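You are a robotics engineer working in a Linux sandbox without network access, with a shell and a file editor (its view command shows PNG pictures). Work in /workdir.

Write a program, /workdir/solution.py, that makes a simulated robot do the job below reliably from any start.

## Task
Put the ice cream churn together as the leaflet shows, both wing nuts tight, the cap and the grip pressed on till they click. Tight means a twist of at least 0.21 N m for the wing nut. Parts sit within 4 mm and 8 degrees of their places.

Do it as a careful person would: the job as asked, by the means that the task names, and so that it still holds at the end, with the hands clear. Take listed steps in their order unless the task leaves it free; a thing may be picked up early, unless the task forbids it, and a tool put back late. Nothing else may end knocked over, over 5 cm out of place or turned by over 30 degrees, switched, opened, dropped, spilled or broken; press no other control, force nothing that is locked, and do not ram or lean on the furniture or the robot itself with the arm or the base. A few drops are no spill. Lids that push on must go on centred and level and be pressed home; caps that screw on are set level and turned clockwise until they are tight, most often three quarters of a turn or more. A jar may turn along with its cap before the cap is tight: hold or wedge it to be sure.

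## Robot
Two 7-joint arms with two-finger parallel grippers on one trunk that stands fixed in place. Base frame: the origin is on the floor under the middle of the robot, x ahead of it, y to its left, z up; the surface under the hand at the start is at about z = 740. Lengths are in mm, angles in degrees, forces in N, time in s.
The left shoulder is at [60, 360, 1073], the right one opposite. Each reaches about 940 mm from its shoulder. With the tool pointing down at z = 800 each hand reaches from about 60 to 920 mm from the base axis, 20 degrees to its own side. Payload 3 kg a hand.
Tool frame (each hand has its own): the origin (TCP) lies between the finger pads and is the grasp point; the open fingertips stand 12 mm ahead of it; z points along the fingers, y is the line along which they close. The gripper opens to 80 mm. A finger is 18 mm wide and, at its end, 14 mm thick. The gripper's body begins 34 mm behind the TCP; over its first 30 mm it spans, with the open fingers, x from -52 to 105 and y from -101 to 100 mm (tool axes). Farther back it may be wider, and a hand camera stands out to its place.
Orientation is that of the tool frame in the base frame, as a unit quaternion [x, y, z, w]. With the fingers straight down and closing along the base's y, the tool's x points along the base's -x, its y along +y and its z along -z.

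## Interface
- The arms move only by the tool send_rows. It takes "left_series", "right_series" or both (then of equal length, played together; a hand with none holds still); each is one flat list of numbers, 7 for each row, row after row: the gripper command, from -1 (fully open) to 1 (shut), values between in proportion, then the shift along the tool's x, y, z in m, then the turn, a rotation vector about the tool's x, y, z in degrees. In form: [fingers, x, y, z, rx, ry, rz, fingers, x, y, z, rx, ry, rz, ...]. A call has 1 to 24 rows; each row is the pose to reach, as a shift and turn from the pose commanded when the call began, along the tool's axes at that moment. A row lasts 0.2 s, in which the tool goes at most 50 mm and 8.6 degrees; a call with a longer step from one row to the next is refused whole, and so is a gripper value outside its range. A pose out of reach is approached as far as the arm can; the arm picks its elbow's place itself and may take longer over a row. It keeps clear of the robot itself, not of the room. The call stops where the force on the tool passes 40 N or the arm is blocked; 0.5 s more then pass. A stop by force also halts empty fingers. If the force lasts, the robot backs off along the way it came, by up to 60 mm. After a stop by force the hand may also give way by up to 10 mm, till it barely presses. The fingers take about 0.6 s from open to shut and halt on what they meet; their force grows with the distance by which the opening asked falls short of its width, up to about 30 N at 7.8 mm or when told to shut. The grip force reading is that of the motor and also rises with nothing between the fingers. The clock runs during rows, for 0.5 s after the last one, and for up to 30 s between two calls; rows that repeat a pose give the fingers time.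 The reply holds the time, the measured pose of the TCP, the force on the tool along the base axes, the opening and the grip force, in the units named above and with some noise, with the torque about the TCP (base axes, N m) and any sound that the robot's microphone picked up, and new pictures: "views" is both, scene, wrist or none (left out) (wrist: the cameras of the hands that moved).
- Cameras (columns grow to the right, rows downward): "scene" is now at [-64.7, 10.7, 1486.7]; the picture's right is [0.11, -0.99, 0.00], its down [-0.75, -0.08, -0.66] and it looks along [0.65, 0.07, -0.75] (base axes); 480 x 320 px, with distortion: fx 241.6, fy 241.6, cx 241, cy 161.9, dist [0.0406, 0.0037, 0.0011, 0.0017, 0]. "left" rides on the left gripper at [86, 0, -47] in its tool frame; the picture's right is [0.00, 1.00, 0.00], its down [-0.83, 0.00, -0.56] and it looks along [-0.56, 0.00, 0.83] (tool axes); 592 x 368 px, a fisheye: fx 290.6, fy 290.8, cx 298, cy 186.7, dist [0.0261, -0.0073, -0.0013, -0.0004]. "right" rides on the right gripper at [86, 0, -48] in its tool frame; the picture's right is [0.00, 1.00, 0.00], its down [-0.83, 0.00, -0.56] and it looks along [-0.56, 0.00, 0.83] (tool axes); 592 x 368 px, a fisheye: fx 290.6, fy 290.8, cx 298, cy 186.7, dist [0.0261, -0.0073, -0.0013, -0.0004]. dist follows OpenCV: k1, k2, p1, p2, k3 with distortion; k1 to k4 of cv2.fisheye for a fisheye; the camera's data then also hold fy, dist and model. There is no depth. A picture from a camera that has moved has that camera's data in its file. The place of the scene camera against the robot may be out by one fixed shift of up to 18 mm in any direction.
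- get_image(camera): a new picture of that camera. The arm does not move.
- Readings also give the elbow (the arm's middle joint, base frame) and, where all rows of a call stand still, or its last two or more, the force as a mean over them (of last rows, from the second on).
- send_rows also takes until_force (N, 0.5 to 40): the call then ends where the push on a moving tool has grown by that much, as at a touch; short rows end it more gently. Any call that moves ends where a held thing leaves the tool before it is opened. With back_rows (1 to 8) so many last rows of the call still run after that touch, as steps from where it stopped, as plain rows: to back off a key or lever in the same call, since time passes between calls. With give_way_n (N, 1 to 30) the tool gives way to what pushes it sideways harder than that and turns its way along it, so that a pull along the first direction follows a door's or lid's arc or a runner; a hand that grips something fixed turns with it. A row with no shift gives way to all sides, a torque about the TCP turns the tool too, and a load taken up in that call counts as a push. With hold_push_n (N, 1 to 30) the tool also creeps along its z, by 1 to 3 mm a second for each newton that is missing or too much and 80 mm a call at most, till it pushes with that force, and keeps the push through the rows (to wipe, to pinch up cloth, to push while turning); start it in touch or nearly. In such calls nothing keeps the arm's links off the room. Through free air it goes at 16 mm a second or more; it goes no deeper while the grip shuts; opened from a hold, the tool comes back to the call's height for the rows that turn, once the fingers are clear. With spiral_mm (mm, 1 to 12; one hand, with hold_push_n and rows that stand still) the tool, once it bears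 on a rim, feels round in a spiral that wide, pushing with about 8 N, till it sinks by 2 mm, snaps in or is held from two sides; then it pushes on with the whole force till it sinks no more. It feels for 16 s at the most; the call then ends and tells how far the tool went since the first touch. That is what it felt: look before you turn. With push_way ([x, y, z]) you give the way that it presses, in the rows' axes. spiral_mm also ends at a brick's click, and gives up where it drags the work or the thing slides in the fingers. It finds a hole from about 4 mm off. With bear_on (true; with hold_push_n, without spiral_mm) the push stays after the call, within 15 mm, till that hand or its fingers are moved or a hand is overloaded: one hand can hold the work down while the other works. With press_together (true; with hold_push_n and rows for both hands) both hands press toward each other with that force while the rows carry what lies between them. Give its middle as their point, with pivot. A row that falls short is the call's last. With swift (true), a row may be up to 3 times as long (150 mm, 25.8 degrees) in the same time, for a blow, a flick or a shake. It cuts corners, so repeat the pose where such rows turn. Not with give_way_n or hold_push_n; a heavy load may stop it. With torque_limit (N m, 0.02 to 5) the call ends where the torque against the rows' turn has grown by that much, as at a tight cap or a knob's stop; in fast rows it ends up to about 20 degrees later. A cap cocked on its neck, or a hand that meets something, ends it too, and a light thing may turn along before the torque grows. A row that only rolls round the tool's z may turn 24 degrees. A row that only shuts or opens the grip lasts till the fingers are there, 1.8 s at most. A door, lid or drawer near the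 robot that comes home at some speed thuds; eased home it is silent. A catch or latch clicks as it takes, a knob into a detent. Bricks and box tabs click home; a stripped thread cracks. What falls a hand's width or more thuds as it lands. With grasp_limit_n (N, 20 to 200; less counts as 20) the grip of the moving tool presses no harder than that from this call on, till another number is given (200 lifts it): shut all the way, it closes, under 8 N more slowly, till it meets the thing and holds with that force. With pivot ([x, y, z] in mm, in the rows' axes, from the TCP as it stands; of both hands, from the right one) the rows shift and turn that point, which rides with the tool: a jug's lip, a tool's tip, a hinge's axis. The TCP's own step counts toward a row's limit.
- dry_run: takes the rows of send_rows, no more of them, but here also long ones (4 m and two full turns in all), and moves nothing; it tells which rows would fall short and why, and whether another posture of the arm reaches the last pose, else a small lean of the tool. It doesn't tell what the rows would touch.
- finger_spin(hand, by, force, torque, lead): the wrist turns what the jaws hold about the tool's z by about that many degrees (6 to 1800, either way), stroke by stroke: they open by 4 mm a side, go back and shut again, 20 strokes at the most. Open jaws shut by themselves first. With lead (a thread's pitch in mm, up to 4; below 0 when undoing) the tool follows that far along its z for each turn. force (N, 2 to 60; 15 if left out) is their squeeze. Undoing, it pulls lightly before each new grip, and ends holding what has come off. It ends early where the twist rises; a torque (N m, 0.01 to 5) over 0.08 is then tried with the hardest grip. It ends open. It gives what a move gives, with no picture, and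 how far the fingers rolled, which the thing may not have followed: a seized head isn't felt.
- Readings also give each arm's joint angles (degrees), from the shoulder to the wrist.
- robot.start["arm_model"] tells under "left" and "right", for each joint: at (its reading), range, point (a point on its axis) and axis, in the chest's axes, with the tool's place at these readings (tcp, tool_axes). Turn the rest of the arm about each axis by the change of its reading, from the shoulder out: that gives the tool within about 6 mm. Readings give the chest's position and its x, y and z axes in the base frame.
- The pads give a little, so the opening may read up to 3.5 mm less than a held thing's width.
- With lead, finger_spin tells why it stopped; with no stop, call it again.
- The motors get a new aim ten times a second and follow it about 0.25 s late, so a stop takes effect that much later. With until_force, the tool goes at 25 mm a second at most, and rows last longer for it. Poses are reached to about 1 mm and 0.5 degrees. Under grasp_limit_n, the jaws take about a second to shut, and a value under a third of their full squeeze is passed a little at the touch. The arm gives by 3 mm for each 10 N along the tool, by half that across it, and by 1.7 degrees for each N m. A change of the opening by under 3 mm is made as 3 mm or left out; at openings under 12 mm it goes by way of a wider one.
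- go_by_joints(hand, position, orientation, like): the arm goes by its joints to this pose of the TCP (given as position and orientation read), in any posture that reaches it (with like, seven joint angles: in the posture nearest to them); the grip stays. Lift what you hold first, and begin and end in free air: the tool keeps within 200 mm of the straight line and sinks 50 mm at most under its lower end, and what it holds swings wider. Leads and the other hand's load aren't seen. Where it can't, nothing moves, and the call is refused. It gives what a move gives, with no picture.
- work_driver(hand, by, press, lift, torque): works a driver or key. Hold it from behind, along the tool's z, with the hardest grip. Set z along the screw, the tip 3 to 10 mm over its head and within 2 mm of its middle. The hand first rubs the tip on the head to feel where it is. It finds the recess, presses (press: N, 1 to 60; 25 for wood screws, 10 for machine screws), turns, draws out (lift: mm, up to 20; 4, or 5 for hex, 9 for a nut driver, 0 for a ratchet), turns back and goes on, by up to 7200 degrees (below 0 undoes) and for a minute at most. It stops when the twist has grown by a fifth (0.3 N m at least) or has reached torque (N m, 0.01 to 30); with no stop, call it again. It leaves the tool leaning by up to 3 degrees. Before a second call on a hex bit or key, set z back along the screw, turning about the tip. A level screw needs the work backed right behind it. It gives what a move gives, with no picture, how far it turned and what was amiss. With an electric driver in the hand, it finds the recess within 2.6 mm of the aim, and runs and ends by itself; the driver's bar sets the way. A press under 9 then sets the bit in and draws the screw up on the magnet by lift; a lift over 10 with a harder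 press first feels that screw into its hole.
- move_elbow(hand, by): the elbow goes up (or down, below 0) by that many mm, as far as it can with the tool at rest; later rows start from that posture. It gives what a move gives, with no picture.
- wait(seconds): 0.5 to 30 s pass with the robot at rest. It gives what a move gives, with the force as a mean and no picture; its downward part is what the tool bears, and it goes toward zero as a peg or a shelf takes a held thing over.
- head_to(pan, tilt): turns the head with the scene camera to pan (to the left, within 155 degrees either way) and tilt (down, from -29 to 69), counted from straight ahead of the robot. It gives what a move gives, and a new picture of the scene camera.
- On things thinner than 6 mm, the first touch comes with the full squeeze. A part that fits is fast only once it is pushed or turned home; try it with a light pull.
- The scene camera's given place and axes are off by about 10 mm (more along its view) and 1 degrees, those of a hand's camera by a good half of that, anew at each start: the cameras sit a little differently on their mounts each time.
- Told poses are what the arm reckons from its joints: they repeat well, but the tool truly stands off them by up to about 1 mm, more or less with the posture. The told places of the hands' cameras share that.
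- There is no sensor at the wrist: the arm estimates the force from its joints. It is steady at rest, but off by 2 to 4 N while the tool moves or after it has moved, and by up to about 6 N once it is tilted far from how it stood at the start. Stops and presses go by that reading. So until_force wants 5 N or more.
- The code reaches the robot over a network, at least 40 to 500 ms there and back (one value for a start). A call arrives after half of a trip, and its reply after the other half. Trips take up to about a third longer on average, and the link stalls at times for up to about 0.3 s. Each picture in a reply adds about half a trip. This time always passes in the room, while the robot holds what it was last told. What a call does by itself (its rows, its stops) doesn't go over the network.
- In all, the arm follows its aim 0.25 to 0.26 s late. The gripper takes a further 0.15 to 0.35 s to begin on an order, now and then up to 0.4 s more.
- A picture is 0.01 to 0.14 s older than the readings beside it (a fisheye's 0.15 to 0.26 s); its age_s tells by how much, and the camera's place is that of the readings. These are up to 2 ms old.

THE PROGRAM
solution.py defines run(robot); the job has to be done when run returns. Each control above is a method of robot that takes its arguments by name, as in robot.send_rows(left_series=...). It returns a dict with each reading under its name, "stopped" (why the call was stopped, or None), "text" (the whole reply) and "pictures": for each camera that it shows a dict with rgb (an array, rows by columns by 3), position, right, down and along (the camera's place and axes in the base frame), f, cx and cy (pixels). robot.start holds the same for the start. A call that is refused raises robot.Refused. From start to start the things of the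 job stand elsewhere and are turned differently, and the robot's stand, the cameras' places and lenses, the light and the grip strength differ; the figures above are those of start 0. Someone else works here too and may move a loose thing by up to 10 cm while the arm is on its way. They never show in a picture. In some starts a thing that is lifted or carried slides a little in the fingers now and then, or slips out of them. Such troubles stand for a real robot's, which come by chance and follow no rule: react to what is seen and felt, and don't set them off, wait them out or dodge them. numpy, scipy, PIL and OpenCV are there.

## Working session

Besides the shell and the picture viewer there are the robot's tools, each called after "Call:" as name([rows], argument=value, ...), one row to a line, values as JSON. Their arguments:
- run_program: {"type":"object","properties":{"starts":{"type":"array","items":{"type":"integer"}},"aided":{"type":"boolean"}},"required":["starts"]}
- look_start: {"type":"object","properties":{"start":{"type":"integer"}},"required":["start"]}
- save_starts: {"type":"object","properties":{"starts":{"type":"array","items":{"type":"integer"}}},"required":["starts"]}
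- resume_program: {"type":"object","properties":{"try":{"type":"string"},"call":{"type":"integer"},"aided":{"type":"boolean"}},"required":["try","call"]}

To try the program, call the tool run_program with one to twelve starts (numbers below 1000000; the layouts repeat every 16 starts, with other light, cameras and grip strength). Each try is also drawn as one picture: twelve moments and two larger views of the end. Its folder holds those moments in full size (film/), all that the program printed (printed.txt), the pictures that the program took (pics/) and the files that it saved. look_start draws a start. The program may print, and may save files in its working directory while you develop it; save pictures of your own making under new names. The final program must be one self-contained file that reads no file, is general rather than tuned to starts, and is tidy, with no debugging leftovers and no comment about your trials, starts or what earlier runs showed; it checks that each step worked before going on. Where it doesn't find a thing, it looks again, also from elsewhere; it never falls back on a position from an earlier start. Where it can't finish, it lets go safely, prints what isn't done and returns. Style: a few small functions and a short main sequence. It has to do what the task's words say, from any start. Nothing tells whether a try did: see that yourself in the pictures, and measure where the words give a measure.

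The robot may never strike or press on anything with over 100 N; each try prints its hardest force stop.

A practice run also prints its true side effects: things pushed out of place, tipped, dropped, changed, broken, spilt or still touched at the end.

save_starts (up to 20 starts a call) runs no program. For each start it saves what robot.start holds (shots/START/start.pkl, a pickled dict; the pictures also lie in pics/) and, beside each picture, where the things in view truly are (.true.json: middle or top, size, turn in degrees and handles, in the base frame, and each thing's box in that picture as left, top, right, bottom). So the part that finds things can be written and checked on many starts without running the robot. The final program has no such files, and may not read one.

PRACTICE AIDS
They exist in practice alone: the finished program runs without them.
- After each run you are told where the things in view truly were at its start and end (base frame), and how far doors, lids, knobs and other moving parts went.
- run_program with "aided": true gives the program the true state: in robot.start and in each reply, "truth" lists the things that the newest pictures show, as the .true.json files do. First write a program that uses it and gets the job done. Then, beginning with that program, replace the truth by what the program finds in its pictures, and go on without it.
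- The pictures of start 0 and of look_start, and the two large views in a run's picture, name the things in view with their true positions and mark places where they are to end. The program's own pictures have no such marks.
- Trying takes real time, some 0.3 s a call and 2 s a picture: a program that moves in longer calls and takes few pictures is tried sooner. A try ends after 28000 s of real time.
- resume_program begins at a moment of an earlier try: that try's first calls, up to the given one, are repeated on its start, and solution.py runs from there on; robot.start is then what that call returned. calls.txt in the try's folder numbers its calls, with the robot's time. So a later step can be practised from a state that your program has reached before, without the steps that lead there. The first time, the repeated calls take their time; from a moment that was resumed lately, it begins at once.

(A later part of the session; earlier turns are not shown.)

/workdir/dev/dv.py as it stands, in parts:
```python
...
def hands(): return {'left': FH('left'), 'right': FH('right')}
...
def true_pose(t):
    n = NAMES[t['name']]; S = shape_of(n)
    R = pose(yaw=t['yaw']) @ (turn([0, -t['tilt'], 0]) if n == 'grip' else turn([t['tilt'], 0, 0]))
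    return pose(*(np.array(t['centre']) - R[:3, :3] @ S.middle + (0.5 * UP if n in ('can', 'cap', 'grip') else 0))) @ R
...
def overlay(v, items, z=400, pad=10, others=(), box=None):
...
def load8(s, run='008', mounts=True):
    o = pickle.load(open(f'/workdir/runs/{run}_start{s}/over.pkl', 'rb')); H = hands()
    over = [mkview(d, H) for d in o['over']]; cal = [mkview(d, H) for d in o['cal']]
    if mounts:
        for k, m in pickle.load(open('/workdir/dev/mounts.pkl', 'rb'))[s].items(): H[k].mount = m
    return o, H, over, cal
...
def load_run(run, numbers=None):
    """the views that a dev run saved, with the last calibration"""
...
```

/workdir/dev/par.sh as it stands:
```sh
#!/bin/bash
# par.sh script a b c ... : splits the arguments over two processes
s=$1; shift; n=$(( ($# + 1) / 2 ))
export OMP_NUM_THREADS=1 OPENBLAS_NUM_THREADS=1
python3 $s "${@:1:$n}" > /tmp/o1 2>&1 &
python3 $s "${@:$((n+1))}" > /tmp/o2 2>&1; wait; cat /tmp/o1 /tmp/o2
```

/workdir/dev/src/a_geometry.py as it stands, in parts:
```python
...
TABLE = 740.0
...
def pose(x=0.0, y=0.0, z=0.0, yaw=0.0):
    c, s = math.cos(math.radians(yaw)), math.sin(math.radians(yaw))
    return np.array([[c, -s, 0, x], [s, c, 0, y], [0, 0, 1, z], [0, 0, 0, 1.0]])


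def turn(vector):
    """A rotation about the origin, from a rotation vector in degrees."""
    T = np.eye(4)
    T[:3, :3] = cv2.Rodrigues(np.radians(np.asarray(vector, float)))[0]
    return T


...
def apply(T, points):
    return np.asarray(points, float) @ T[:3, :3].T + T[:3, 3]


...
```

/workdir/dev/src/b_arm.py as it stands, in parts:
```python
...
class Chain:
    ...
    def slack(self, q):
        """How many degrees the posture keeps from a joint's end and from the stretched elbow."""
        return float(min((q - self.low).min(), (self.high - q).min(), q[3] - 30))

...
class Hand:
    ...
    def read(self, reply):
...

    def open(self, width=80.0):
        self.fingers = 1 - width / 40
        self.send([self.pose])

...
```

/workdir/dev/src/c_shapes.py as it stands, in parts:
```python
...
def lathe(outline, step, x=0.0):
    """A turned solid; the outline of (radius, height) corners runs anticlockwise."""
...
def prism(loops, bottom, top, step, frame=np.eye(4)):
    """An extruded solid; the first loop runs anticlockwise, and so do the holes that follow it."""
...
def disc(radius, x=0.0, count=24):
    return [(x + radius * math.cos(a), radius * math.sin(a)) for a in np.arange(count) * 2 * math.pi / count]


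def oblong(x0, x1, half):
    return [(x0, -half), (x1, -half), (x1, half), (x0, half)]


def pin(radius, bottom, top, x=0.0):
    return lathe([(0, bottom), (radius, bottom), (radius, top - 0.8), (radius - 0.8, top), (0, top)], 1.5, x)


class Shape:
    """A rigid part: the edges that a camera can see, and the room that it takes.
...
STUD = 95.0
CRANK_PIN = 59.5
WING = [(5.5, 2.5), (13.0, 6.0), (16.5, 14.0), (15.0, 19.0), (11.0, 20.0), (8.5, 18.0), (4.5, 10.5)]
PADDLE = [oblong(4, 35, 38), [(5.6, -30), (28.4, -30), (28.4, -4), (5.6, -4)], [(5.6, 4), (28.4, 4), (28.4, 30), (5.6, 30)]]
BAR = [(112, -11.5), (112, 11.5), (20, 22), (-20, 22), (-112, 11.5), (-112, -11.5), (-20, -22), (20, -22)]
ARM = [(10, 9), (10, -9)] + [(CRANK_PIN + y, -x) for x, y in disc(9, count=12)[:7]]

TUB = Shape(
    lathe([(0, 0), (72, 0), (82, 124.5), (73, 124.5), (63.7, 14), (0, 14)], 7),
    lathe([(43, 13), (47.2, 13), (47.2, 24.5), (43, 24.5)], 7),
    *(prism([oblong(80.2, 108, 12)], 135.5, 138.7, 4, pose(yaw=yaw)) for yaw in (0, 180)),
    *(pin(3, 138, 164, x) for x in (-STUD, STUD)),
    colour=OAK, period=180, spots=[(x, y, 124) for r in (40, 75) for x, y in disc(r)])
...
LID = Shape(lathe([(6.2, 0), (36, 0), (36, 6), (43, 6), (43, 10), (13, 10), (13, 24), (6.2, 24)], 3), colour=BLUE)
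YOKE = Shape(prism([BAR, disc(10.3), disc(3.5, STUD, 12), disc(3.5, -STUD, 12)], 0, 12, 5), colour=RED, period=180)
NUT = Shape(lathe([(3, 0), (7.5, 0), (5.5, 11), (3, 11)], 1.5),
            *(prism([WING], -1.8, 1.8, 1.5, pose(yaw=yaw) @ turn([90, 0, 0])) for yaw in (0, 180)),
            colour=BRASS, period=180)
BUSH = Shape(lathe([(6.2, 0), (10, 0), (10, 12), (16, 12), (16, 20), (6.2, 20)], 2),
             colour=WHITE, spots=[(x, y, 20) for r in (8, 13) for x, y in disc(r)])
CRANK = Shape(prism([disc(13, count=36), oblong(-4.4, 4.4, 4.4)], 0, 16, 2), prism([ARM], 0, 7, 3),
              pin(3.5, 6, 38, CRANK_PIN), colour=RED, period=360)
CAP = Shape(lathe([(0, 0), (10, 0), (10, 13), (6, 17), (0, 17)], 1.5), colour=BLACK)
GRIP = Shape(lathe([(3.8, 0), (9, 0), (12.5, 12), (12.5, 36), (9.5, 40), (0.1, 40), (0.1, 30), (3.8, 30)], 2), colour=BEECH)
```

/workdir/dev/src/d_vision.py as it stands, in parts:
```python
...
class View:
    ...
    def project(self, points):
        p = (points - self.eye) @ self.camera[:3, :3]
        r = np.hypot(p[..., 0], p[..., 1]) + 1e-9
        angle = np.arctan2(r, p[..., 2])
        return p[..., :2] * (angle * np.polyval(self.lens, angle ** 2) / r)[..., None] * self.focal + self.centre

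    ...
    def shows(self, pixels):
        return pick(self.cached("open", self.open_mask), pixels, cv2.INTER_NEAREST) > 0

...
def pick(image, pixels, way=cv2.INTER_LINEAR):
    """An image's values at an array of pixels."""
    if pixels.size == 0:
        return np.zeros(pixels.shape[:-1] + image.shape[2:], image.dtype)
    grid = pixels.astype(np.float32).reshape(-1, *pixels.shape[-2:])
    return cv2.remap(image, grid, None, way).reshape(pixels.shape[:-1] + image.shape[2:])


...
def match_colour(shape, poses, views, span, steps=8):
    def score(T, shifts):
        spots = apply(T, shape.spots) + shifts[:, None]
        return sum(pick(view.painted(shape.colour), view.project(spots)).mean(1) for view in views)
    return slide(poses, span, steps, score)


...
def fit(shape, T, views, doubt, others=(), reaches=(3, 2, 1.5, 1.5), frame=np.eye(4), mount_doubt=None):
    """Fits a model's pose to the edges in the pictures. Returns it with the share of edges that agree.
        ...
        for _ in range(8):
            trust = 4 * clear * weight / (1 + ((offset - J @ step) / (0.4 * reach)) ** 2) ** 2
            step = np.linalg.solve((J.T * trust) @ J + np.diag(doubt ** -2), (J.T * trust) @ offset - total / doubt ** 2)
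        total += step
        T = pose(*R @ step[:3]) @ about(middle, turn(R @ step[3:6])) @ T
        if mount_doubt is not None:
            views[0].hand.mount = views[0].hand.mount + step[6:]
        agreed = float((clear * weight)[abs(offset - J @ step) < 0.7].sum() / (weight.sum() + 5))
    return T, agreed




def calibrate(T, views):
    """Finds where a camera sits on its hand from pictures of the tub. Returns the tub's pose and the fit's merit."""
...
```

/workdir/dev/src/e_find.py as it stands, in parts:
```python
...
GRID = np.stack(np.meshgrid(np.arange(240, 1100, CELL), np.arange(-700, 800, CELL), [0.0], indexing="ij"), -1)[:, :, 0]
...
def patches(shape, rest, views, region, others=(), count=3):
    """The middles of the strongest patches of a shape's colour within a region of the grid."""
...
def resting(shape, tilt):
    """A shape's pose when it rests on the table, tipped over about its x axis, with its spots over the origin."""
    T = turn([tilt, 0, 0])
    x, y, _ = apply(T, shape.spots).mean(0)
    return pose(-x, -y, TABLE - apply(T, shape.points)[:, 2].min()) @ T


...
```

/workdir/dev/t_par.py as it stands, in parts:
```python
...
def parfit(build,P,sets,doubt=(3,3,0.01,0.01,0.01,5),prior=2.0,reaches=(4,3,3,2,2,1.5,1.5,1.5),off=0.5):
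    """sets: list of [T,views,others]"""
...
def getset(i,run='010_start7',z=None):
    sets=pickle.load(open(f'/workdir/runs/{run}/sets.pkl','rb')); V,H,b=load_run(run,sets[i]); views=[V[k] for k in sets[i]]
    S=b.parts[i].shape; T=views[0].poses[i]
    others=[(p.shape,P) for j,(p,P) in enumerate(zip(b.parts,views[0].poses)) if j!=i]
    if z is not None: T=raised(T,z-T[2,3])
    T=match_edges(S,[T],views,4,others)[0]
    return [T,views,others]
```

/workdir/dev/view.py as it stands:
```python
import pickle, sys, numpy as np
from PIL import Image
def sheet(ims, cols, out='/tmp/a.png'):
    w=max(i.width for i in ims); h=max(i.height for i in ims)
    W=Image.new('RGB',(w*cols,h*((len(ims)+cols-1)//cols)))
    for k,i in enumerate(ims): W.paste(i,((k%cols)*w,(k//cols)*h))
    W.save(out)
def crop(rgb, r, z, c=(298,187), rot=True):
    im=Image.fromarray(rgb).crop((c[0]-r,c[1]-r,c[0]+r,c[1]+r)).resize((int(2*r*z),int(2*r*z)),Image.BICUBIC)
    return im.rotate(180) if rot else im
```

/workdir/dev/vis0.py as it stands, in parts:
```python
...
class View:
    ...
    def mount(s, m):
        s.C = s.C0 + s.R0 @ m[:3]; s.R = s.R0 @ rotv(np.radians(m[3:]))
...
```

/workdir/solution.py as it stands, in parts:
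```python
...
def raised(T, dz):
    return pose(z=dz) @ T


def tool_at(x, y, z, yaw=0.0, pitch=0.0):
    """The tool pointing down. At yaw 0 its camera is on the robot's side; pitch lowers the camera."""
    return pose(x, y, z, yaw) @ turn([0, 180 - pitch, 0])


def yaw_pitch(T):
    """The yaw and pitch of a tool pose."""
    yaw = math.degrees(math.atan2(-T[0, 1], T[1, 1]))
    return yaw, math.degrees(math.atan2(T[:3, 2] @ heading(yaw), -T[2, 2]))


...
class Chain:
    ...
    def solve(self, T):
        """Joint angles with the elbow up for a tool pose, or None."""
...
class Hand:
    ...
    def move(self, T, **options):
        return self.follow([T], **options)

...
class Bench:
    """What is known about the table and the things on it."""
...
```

View /tmp/a.png

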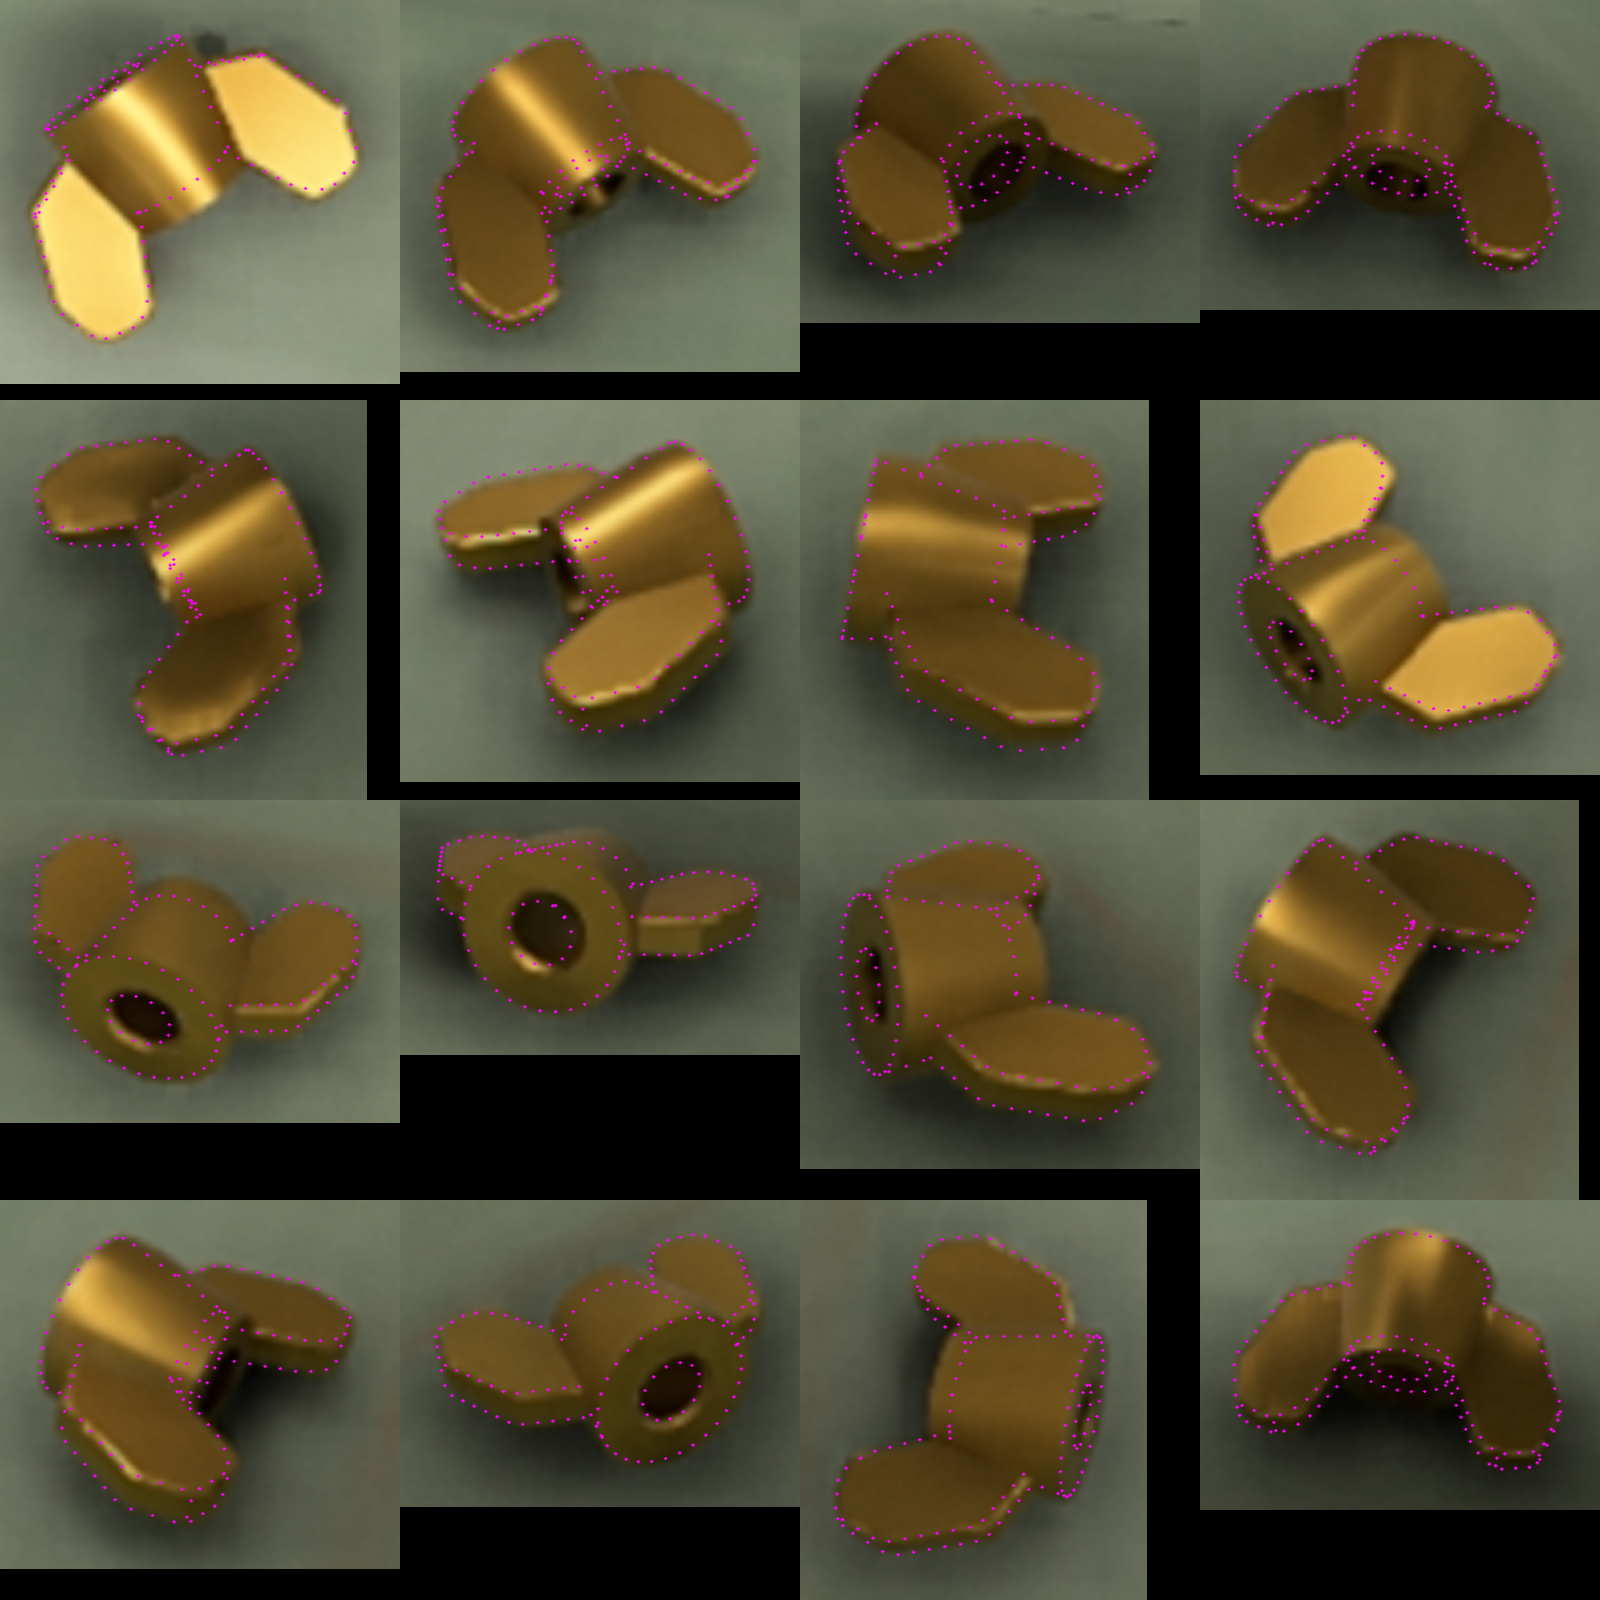

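View /tmp/b.png

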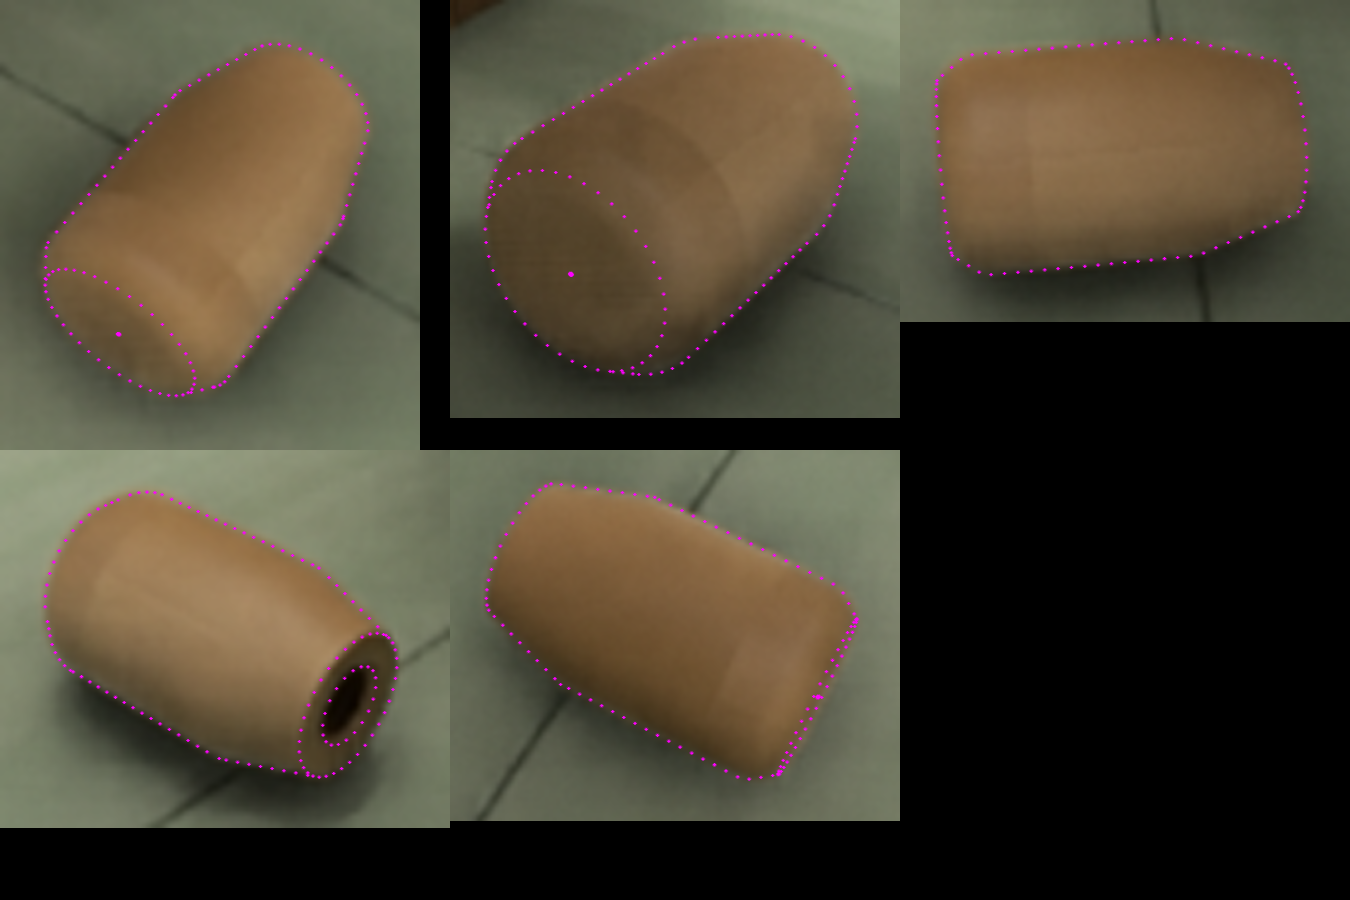

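```bash
cd /workdir/dev; cat > t_d.py <<'EOF'
from t_par import *
import inspect
def nut(r0=7.5,r1=5.8,h=13,rb=3.3,w=1.6,x1=11.5,z1=4.5,x2=16.5,z2=14,x3=15.3,z3=18.5,x4=11.2,z4=20,x5=8.5,z5=16.5,z0=3,z6=11.5):
    WING=[(5.5,z0),(x1,z1),(x2,z2),(x3,z3),(x4,z4),(4.5,z6)]
    return Shape(lathe([(rb,0),(r0,0),(r1,h),(rb,h)],1),*(prism([WING],-w,w,1,pose(yaw=y)@turn([90,0,0])) for y in (0,180)))
P={k:v.default for k,v in inspect.signature(nut).parameters.items()}
ss=[getset(5),getset(6)]
S,P=parfit(nut,P,ss,doubt=(2,2,1,3,3,5),reaches=(3,3,2,2,2,1.5,1.5,1.5,1.5))
ims=[]
for s in ss: ims+=[overlay(v,[(S,v.T)],400,others=s[2]) for v in s[1][:8:2]]
sheet(ims,4)
print(apply(ss[0][0],S.points)[:,2].min())
EOF
python3 t_d.py
```

```text
r0=7.91(0.02) r1=6.10(0.03) h=13.04(0.03) rb=3.27(0.03) w=1.55(0.02) x1=12.89(0.04) z1=5.10(0.05) x2=16.34(0.04) z2=14.22(0.07) x3=14.66(0.05) z3=19.42(0.05) x4=9.36(0.04) z4=19.86(0.05) x5=8.50(2.00) z5=16.50(2.00) z0=1.92(0.07) z6=9.74(0.13) agreed 0.77
[ 664.04 -240.    747.52] 99.71131284739712 -44.28893778913064
[ 761.24 -239.05  747.92] 99.51199301025552 78.39441150236607
view offsets [[-0.1, -0.2, -0.6], [0.1, -0.2, -0.2], [0.2, -0.2, 0.4], [0.2, 0.1, -0.1], [0.1, 0.3, 0.3], [0.1, -0.1, -0.0], [0.0, -0.2, 0.4], [-0.4, -0.1, -0.3], [-0.0, 0.5, 0.3], [-0.1, -0.3, 0.1], [-0.1, -0.3, 0.2], [0.3, -0.2, -0.1], [0.2, 0.1, 0.3], [0.3, 0.1, -0.3], [-0.2, -0.1, -0.1], [-0.2, 0.3, 0.1], [-0.0, 0.3, 0.1]]
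739.3296950795983
```

View /tmp/a.png

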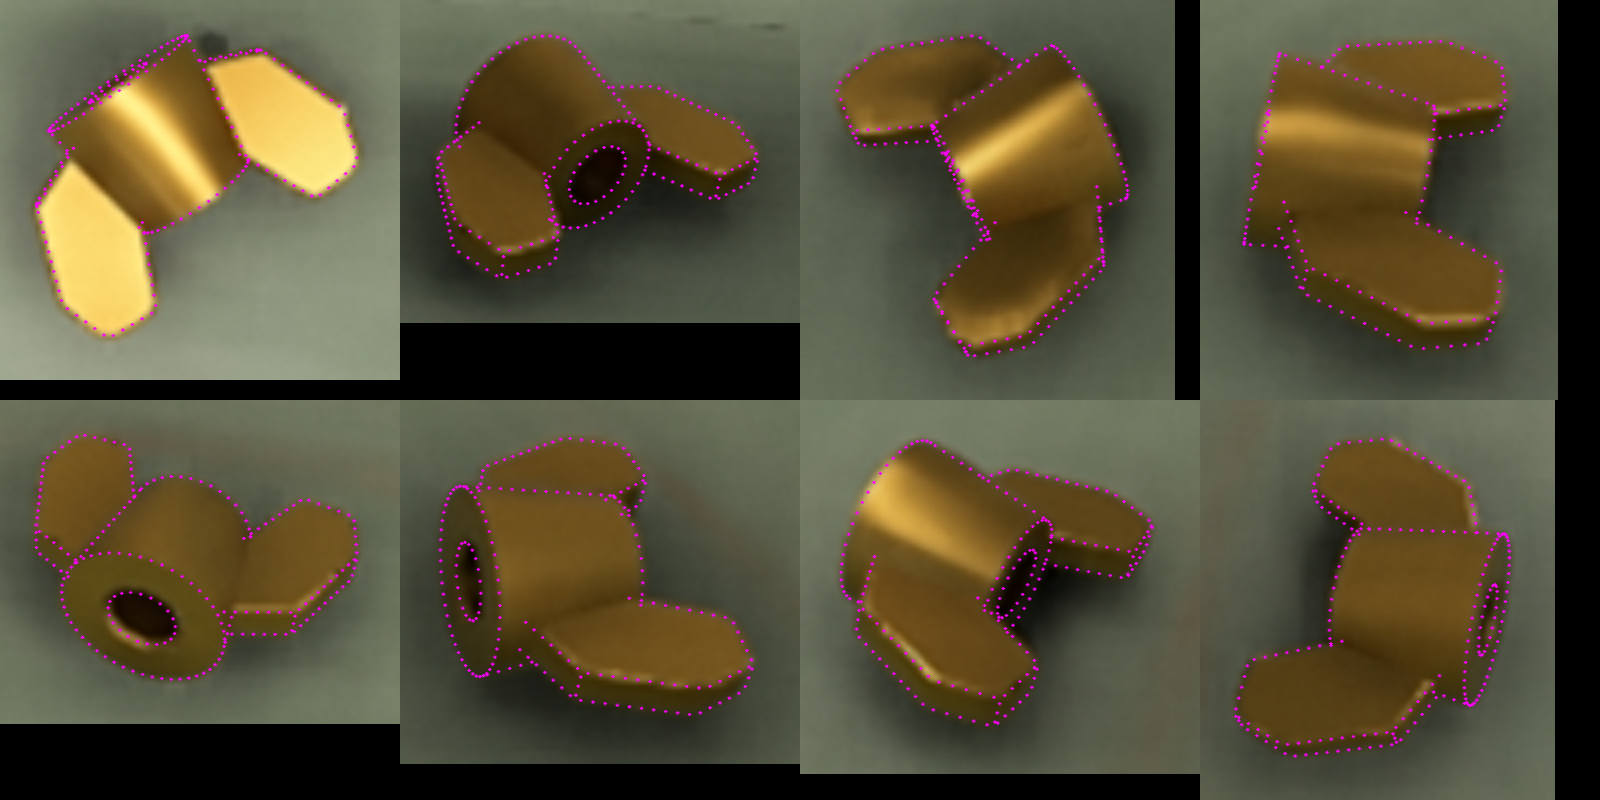

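```bash
cd /workdir/dev; python3 - <<'EOF'
p='src/c_shapes.py'; s=open(p).read()
def rep(a,b):
    global s
    assert a in s,a; s=s.replace(a,b)
rep("CRANK_PIN = 59.5","CRANK_PIN = 58.0")
rep("WING = [(5.5, 2.5), (13.0, 6.0), (16.5, 14.0), (15.0, 19.0), (11.0, 20.0), (8.5, 18.0), (4.5, 10.5)]","WING = [(5.5, 2), (12.9, 5.1), (16.4, 14.2), (14.7, 19.5), (9.4, 20), (4.5, 9.8)]")
rep("BAR = [(112, -11.5), (112, 11.5), (20, 22), (-20, 22), (-112, 11.5), (-112, -11.5), (-20, -22), (20, -22)]","BAR = [(112, -11), (112, 11), (20, 22), (-20, 22), (-112, 11), (-112, -11), (-20, -22), (20, -22)]")
rep("ARM = [(10, 9), (10, -9)] + [(CRANK_PIN + y, -x) for x, y in disc(9, count=12)[:7]]","ARM = [(10, 8.9), (10, -8.9)] + [(60.3 + y, -x) for x, y in disc(8.9, count=12)[:7]]")
rep("prism([BAR, disc(10.3), disc(3.5, STUD, 12), disc(3.5, -STUD, 12)], 0, 12, 5)","prism([BAR, disc(10.5), disc(3.6, STUD, 12), disc(3.6, -STUD, 12)], 0, 12, 4)")
rep("lathe([(3, 0), (7.5, 0), (5.5, 11), (3, 11)], 1.5)","lathe([(3.3, 0), (7.9, 0), (6.1, 13), (3.3, 13)], 1.5)")
rep("prism([WING], -1.8, 1.8, 1.5","prism([WING], -1.6, 1.6, 1.5")
rep("prism([disc(13, count=36), oblong(-4.4, 4.4, 4.4)], 0, 16, 2), prism([ARM], 0, 7, 3),\n              pin(3.5, 6, 38, CRANK_PIN)","prism([disc(12.9, count=36), oblong(-4.2, 4.2, 4.2)], 0, 18, 2), prism([ARM], 0, 8, 3),\n              pin(4, 7, 38, CRANK_PIN)")
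rep("lathe([(3.8, 0), (9, 0), (12.5, 12), (12.5, 36), (9.5, 40), (0.1, 40), (0.1, 30), (3.8, 30)], 2)","lathe([(4.5, 0), (8.9, 0), (12.5, 12), (12.5, 36.4), (10, 40), (0.1, 40), (0.1, 31), (4.5, 31)], 2)")
rep("for r in (8, 13) for x, y in disc(r)]","for r in (9, 14) for x, y in disc(r)]")
open(p,'w').write(s)
EOF
python3 - <<'EOF'
import pickle,numpy as np
s=pickle.load(open('/workdir/shots/11/start.pkl','rb'))
for k in ('left','right'): print(k,s['arm_model'][k]['range'])
print([k for k in s])
EOF
cat ../runs/010_start11/log.txt | tail -12; head -c 1500 ../runs/010_start11/calls.txt; wc -l ../runs/010_start11/calls.txt; cat t_ik.py | head -40
```

```text
left [[-164.0, 164.0], [-99.0, 99.0], [-164.0, 164.0], [6.0, 174.0], [-164.0, 164.0], [-33.0, 179.0], [-209.0, 119.0]]
right [[-164.0, 164.0], [-99.0, 99.0], [-164.0, 164.0], [6.0, 174.0], [-164.0, 164.0], [-33.0, 179.0], [-209.0, 119.0]]
['stopped', 'text', 'time_s', 'left_position', 'left_orientation', 'left_contact_force', 'left_torque', 'left_grip_width', 'left_grip_force', 'left_joint angles', 'left_elbow', 'right_position', 'right_orientation', 'right_contact_force', 'right_torque', 'right_grip_width', 'right_grip_force', 'right_joint angles', 'right_elbow', 'chest position', 'chest axes', 'head pan, tilt', 'pictures', 'arm_model']
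208.6 the left hand did not arrive (None)
208.6 bush []
209.6 the left hand did not arrive (None)
210.6 the left hand did not arrive (None)
211.6 the left hand did not arrive (None)
212.5 the left hand did not arrive (None)
213.5 the left hand did not arrive (None)
214.5 the left hand did not arrive (None)
215.4 the left hand did not arrive (None)
216.4 the left hand did not arrive (None)
216.4 cap []
216.4 CHECKPOINT end real 181
1 3.6 s send_rows
2 5.9 s send_rows
3 6.8 s send_rows
4 9.6 s send_rows
5 10.5 s send_rows
6 13.4 s send_rows
7 14.3 s send_rows
8 17.9 s send_rows
9 18.8 s send_rows
10 24.1 s send_rows
11 25.2 s send_rows
12 26.1 s send_rows
13 29.3 s send_rows
14 30.1 s send_rows
15 33.0 s send_rows
16 33.9 s send_rows
17 41.5 s send_rows
18 45.8 s send_rows
19 46.7 s send_rows
20 49.5 s send_rows
21 50.4 s send_rows
22 54.5 s send_rows
23 55.5 s send_rows
24 59.1 s send_rows
25 60.0 s send_rows
26 65.2 s send_rows
27 66.2 s send_rows
28 69.8 s send_rows
29 70.7 s send_rows
30 73.5 s send_rows
31 74.4 s send_rows
32 89.5 s send_rows
33 92.0 s send_rows
34 95.4 s send_rows
35 96.3 s send_rows
36 98.9 s send_rows
37 99.8 s send_rows
38 102.9 s send_rows
39 103.8 s send_rows
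40 106.8 s send_rows
41 107.6 s send_rows
42 109.8 s send_rows
43 110.6 s send_rows
44 116.3 s send_rows
45 117.4 s send_rows
46 118.3 s send_rows
47 121.2 s send_rows
48 122.1 s send_rows
49 125.1 s send_rows
50 129.4 s send_rows
51 130.3 s send_rows
52 131.5 s send_rows
53 132.6 s send_rows
54 133.8 s send_rows
55 134.9 s send_rows
56 136.0 s send_rows
57 137.2 s send_rows
58 138.3 s send_rows
59 141.4 s send_rows
60 142.7 s send_rows
61 144.8 s send_rows
62 145.8 s send_rows
63 146.9 s send_rows
64 148.2 s send_rows
65 149.1 s send_rows
66 150.3 s send_rows
67 151.4 s send_rows
68 153.0 s send_rows
69 153.9 s send_rows
70 154.8 s send_rows
71 155.7 s send_rows
72 156.6 s send_rows
73 157.7 s send_rows
74 158.8 s send_r131 ../runs/010_start11/calls.txt
import pickle, time
exec(open('src/a_geometry.py').read()); exec(open('src/b_arm.py').read())
np.set_printoptions(precision=1, suppress=True)
d = pickle.load(open('../shots/4/start.pkl', 'rb'))
o = pickle.load(open('../runs/005_start4/g.pkl', 'rb'))
C = {s: Chain(d, s) for s in ('left', 'right')}
for side, pic, p, R, q in o['cal'][::3]:
    T = np.eye(4); T[:3, :3] = R; T[:3, 3] = p
    t = time.time(); s = C[side].solve(T)
    print(side, C[side].forward(q)[0][:3, 3] - p, q, s, np.round(yaw_pitch(T)), round(time.time() - t, 4))
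print(tool_at(0,0,0,0,25)[:3,:3], yaw_pitch(tool_at(0,0,0,130,-25)))
```

```bash
cd /workdir/dev; head -20 ../runs/010_start11/log.txt | tail -9; cat > e8.py <<'EOF'
def run(robot):
    import os
    print([k for k in robot.start if k not in ('pictures',)][-4:], os.getcwd(), os.path.exists('/workdir/runs/010_start11/cp_survey.pkl'))
    st = pickle.load(open('/workdir/shots/11/start.pkl', 'rb'))
    robot.start['arm_model'] = st['arm_model']
    b = Bench(robot); h = b.hands[0]
    print(h.pose[:3, 3], yaw_pitch(h.pose), h.joints, h.chain.solve(h.pose), h.reply['left_elbow'])
    T = raised(h.pose, 100)
    print(h.move(T), h.reply['text'][:600]); print(h.joints)
    T = tool_at(450, 400, 1000, 0)
    r = h.read(robot.go_by_joints(hand='left', position=list(T[:3, 3]), orientation=list(Rotation.from_matrix(T[:3, :3]).as_quat()), like=list(h.chain.solve(T))))
    print(r['text'][:300], h.joints, h.chain.solve(T), h.pose[:3, 3])
EOF
cat src/*.py z_log.py e8.py > ../solution.py
```

```text
74.4 cap [695.3 -45.9 747.9] -0.43 0.0
130.3 the left hand did not arrive (None)
130.3 lid [14, 15, 16, 17, 18, 19, 20]
131.5 the left hand did not arrive (None)
132.6 the left hand did not arrive (None)
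133.8 the left hand did not arrive (None)
134.9 the left hand did not arrive (None)
136.0 the left hand did not arrive (None)
137.2 the left hand did not arrive (None)
```

Call:
resume_program(try="010_start11", call=49)

```text
start 11: the program ran to its end; ended at 131 s after 2 calls; force stops 0; side effects: none; picture: runs/011_start11/film.png
truly, at the start (base frame, mm): churn tub middle [500.0, 122.0, 822.0], turned -4.0 degrees; cream can middle [585.0, 359.0, 792.0], turned -135.0 degrees; churn dasher middle [426.0, 281.0, 824.0], turned 160.0 degrees; can lid middle [419.0, 423.0, 752.0], turned -153.0 degrees; churn yoke middle [454.0, -241.0, 746.0], turned -142.0 degrees; bearing bush middle [513.0, -13.0, 750.0], turned -162.0 degrees; churn crank middle [672.0, -113.0, 759.0], turned 71.0 degrees; wing nut middle [604.0, -287.0, 746.0], turned 78.0 degrees; wing nut middle [680.0, 106.0, 746.0], turned 53.0 degrees; shaft cap middle [695.0, -41.0, 748.0], turned 49.0 degrees; crank grip middle [595.0, -97.0, 752.0], turned 167.0 degrees
truly, at the end (base frame, mm): churn tub middle [500.0, 122.0, 822.0], turned -4.0 degrees; cream can middle [585.0, 359.0, 792.0], turned -135.0 degrees; churn dasher middle [426.0, 281.0, 824.0], turned 160.0 degrees; can lid middle [419.0, 423.0, 752.0], turned -153.0 degrees; churn yoke middle [454.0, -241.0, 746.0], turned -142.0 degrees; bearing bush middle [513.0, -13.0, 750.0], turned -162.0 degrees; churn crank middle [672.0, -113.0, 759.0], turned 71.0 degrees; wing nut middle [604.0, -287.0, 746.0], turned 78.0 degrees; wing nut middle [680.0, 106.0, 746.0], turned 53.0 degrees; shaft cap middle [695.0, -41.0, 748.0], turned 49.0 degrees; crank grip middle [595.0, -97.0, 752.0], turned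 167.0 degrees
['chest position', 'chest axes', 'head pan, tilt', 'arm_model'] /workdir/runs/011_start11 True
[414.3 442.4 810.8] (63.73784687756749, -7.337606420662828) [ -40.9   30.8   29.2  125.8  163.7  -32.5 -116.8] [-15.3   7.    2.6 158.7  16.9  19.5  34.9] [255.0, 476.1, 1307.8]
None time_s: 126.0
left_position: [413.5, 441.9, 815.9]
left_orientation: [-0.527, 0.848, -0.036, -0.053]
left_contact_force: [0.9, -1.1, -1.5]
left_torque: [0.03, 0.08, -0.15]
left_grip_width: 80.1
left_grip_force: 0.1
left_joint angles: [-41.4, 30.0, 29.7, 126.1, 164.0, -32.9, -116.9]
left_elbow: [251.9, 474.9, 1311.1]
left hand out of reach, approached as far as the arm can: row 1 (row 1: joint 5, 6 at its end (1 is at the shoulder); short by 29.0 mm and 0.0 degrees)
right_position: [381.0, -560.0, 1100.6]
right_orientation: [-0.002, 1.0, 0.002, -0.004]
right_contact_force: [-1.4, -1.1, 0.0]
rig
[ -41.4   30.    29.7  126.1  164.   -32.9 -116.9]
time_s: 130.7
left_position: [450.1, 399.8, 1000.1]
left_orientation: [0.002, 1.0, 0.0, 0.003]
left_contact_force: [2.0, -0.4, 0.6]
left_torque: [0.06, 0.06, 0.06]
left_grip_width: 80.1
left_grip_force: 0.0
left_joint angles: [-5.9, -21.7, 0.1, 152.9, 0.0, 48.6, -6.1]
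left_elbow: [20.1, 356.0, 1397. [ -5.9 -21.7   0.1 152.9   0.   48.6  -6.1] [ -5.9 -21.6  -0.  152.7  -0.   48.9  -5.9] [ 450.1  399.8 1000.1]
```

```bash
cd /workdir/dev; cat > ed.py <<'EOF'
def edit(p,*pairs):
    p='/workdir/dev/'+p; s=open(p).read()
    for a,b in zip(pairs[::2],pairs[1::2]):
        assert s.count(a)==1,(s.count(a),a); s=s.replace(a,b)
    open(p,'w').write(s)
EOF
python3 - <<'EOF'
from ed import edit
edit('src/b_arm.py','''keeps from a joint's end and from the stretched elbow."""
        return float(min((q - self.low).min(), (self.high - q).min(), q[3] - 30))''','''keeps from a joint's end, a stretched elbow and a stretched wrist."""
        return float(min((q - self.low).min(), (self.high - q).min(), q[3] - 30, q[5] - 14))''',
'''    def open(self, width=80.0):''','''    def unwind(self, T):
        """Goes to a pose by the joints, into the plain posture with the elbow up."""
        self.read(self.robot.go_by_joints(hand=self.side, position=T[:3, 3].tolist(), like=self.chain.solve(T).tolist(),
                                          orientation=Rotation.from_matrix(T[:3, :3]).as_quat().tolist()))

    def open(self, width=80.0):''')
edit('src/d_vision.py','''    return T, agreed




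def calibrate''','''    return T, agreed


def calibrate''')
EOF
cat > t_cal2.py <<'EOF'
from dv import *
def cal(x,y,close):
    T=match_colour(TUB,[pose(x,y,TABLE)],close,48,12)[0]; r0=T[:2,3].copy()
    T,a=calibrate(T,close); m1=close[0].hand.mount.copy()
    per=[fit(TUB,T,[v],[0]*6,reaches=(1.5,))[1] for v in close]
    return T,a,r0,per
for run in sys.argv[1:]:
    V,H,b=load_run(run,range(14))
    for side,o in (('left',0),('right',7)):
        H[side].mount=np.zeros(6); t0=time.time()
        x,y,_=patches(TUB,resting(TUB,0),[V[o],V[o+1]],GRID[...,0]>330,count=1)[0]
        T,a,r0,per=cal(x,y,[V[o+k] for k in range(2,7)])
        print(run,side,(x,y),r0,T[:2,3],'%.2f'%a,np.array(per),H[side].mount,'t%.0f'%(time.time()-t0))
EOF
./par.sh t_cal2.py 010_start11 010_start7 009_start12 009_start14
```

```text
010_start11 left (np.float64(508.0), np.float64(112.0)) [504. 124.] [500.54 122.96] 0.75 [0.8  0.73 0.74 0.65 0.77] [ 2.97  0.99 -3.49 -0.41 -0.02  0.09] t4
010_start11 right (np.float64(500.0), np.float64(92.0)) [504. 112.] [499.33 121.43] 0.77 [0.73 0.87 0.78 0.71 0.73] [ 5.85  3.24 -4.33  0.32  0.74  0.57] t3
010_start7 left (np.float64(580.0), np.float64(124.0)) [552. 108.] [559.88 122.54] 0.71 [0.76 0.73 0.7  0.62 0.69] [  2.26  -6.   -14.15  -0.38  -0.02   0.23] t3
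010_start7 right (np.float64(560.0), np.float64(104.0)) [564. 120.] [560.16 121.08] 0.73 [0.72 0.86 0.73 0.66 0.69] [ 1.81 -1.45 -1.45 -0.68  0.29 -0.07] t3
009_start12 left (np.float64(672.0), np.float64(56.0)) [672.  56.] [671.11  55.14] 0.70 [0.7  0.83 0.76 0.61 0.61] [-1.34  2.71  3.81 -0.07 -0.47  0.3 ] t4
009_start12 right (np.float64(660.0), np.float64(52.0)) [668.  52.] [671.18  53.81] 0.72 [0.69 0.7  0.78 0.69 0.7 ] [ 2.71  3.51  1.9  -0.44 -0.11  0.24] t3
009_start14 left (np.float64(416.0), np.float64(104.0)) [436. 116.] [440.76 108.82] 0.66 [0.69 0.67 0.63 0.63 0.62] [-8.06  4.98  2.27 -0.13  0.11  0.24] t3
Traceback (most recent call last):
  File "/workdir/dev/t_cal2.py", line 12, in <module>
    T,a,r0,per=cal(x,y,[V[o+k] for k in range(2,7)])
                        ~^^^^^
KeyError: 10
```

```bash
cd /workdir/dev; cat > t_label.py <<'EOF'
from dv import *
ims=[]
for s in (0,3,7,10,11):
    o,H,over,cal=load8(s); T=[true_pose(t) for t in o['truth'] if t['name']=='churn tub'][0]
    A=np.radians(np.arange(-180,180,.5)); Z=np.arange(125,0,-1.); R=72+Z*10/124.5
    P=np.stack([R[:,None]*np.cos(A),R[:,None]*np.sin(A),Z[:,None]+0*A],-1); N=np.stack([np.cos(A),np.sin(A),-.08+0*A],-1)@T[:3,:3].T
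    P=apply(T,P); best=np.zeros(P.shape[:2])+0.1; im=np.zeros(P.shape,np.uint8)
    for v in over+cal:
        w=v.eye-P; d=np.linalg.norm(w,axis=2); c=(w*N).sum(2)/d; px=v.project(P); sc=c*v.shows(px)*400/d
        m=sc>best; im[m]=pick(v.rgb,px)[m]; best[m]=sc[m]
    ims.append(Image.fromarray(im))
sheet(ims,2)
EOF
python3 t_label.py
```

```text
(no output)
```

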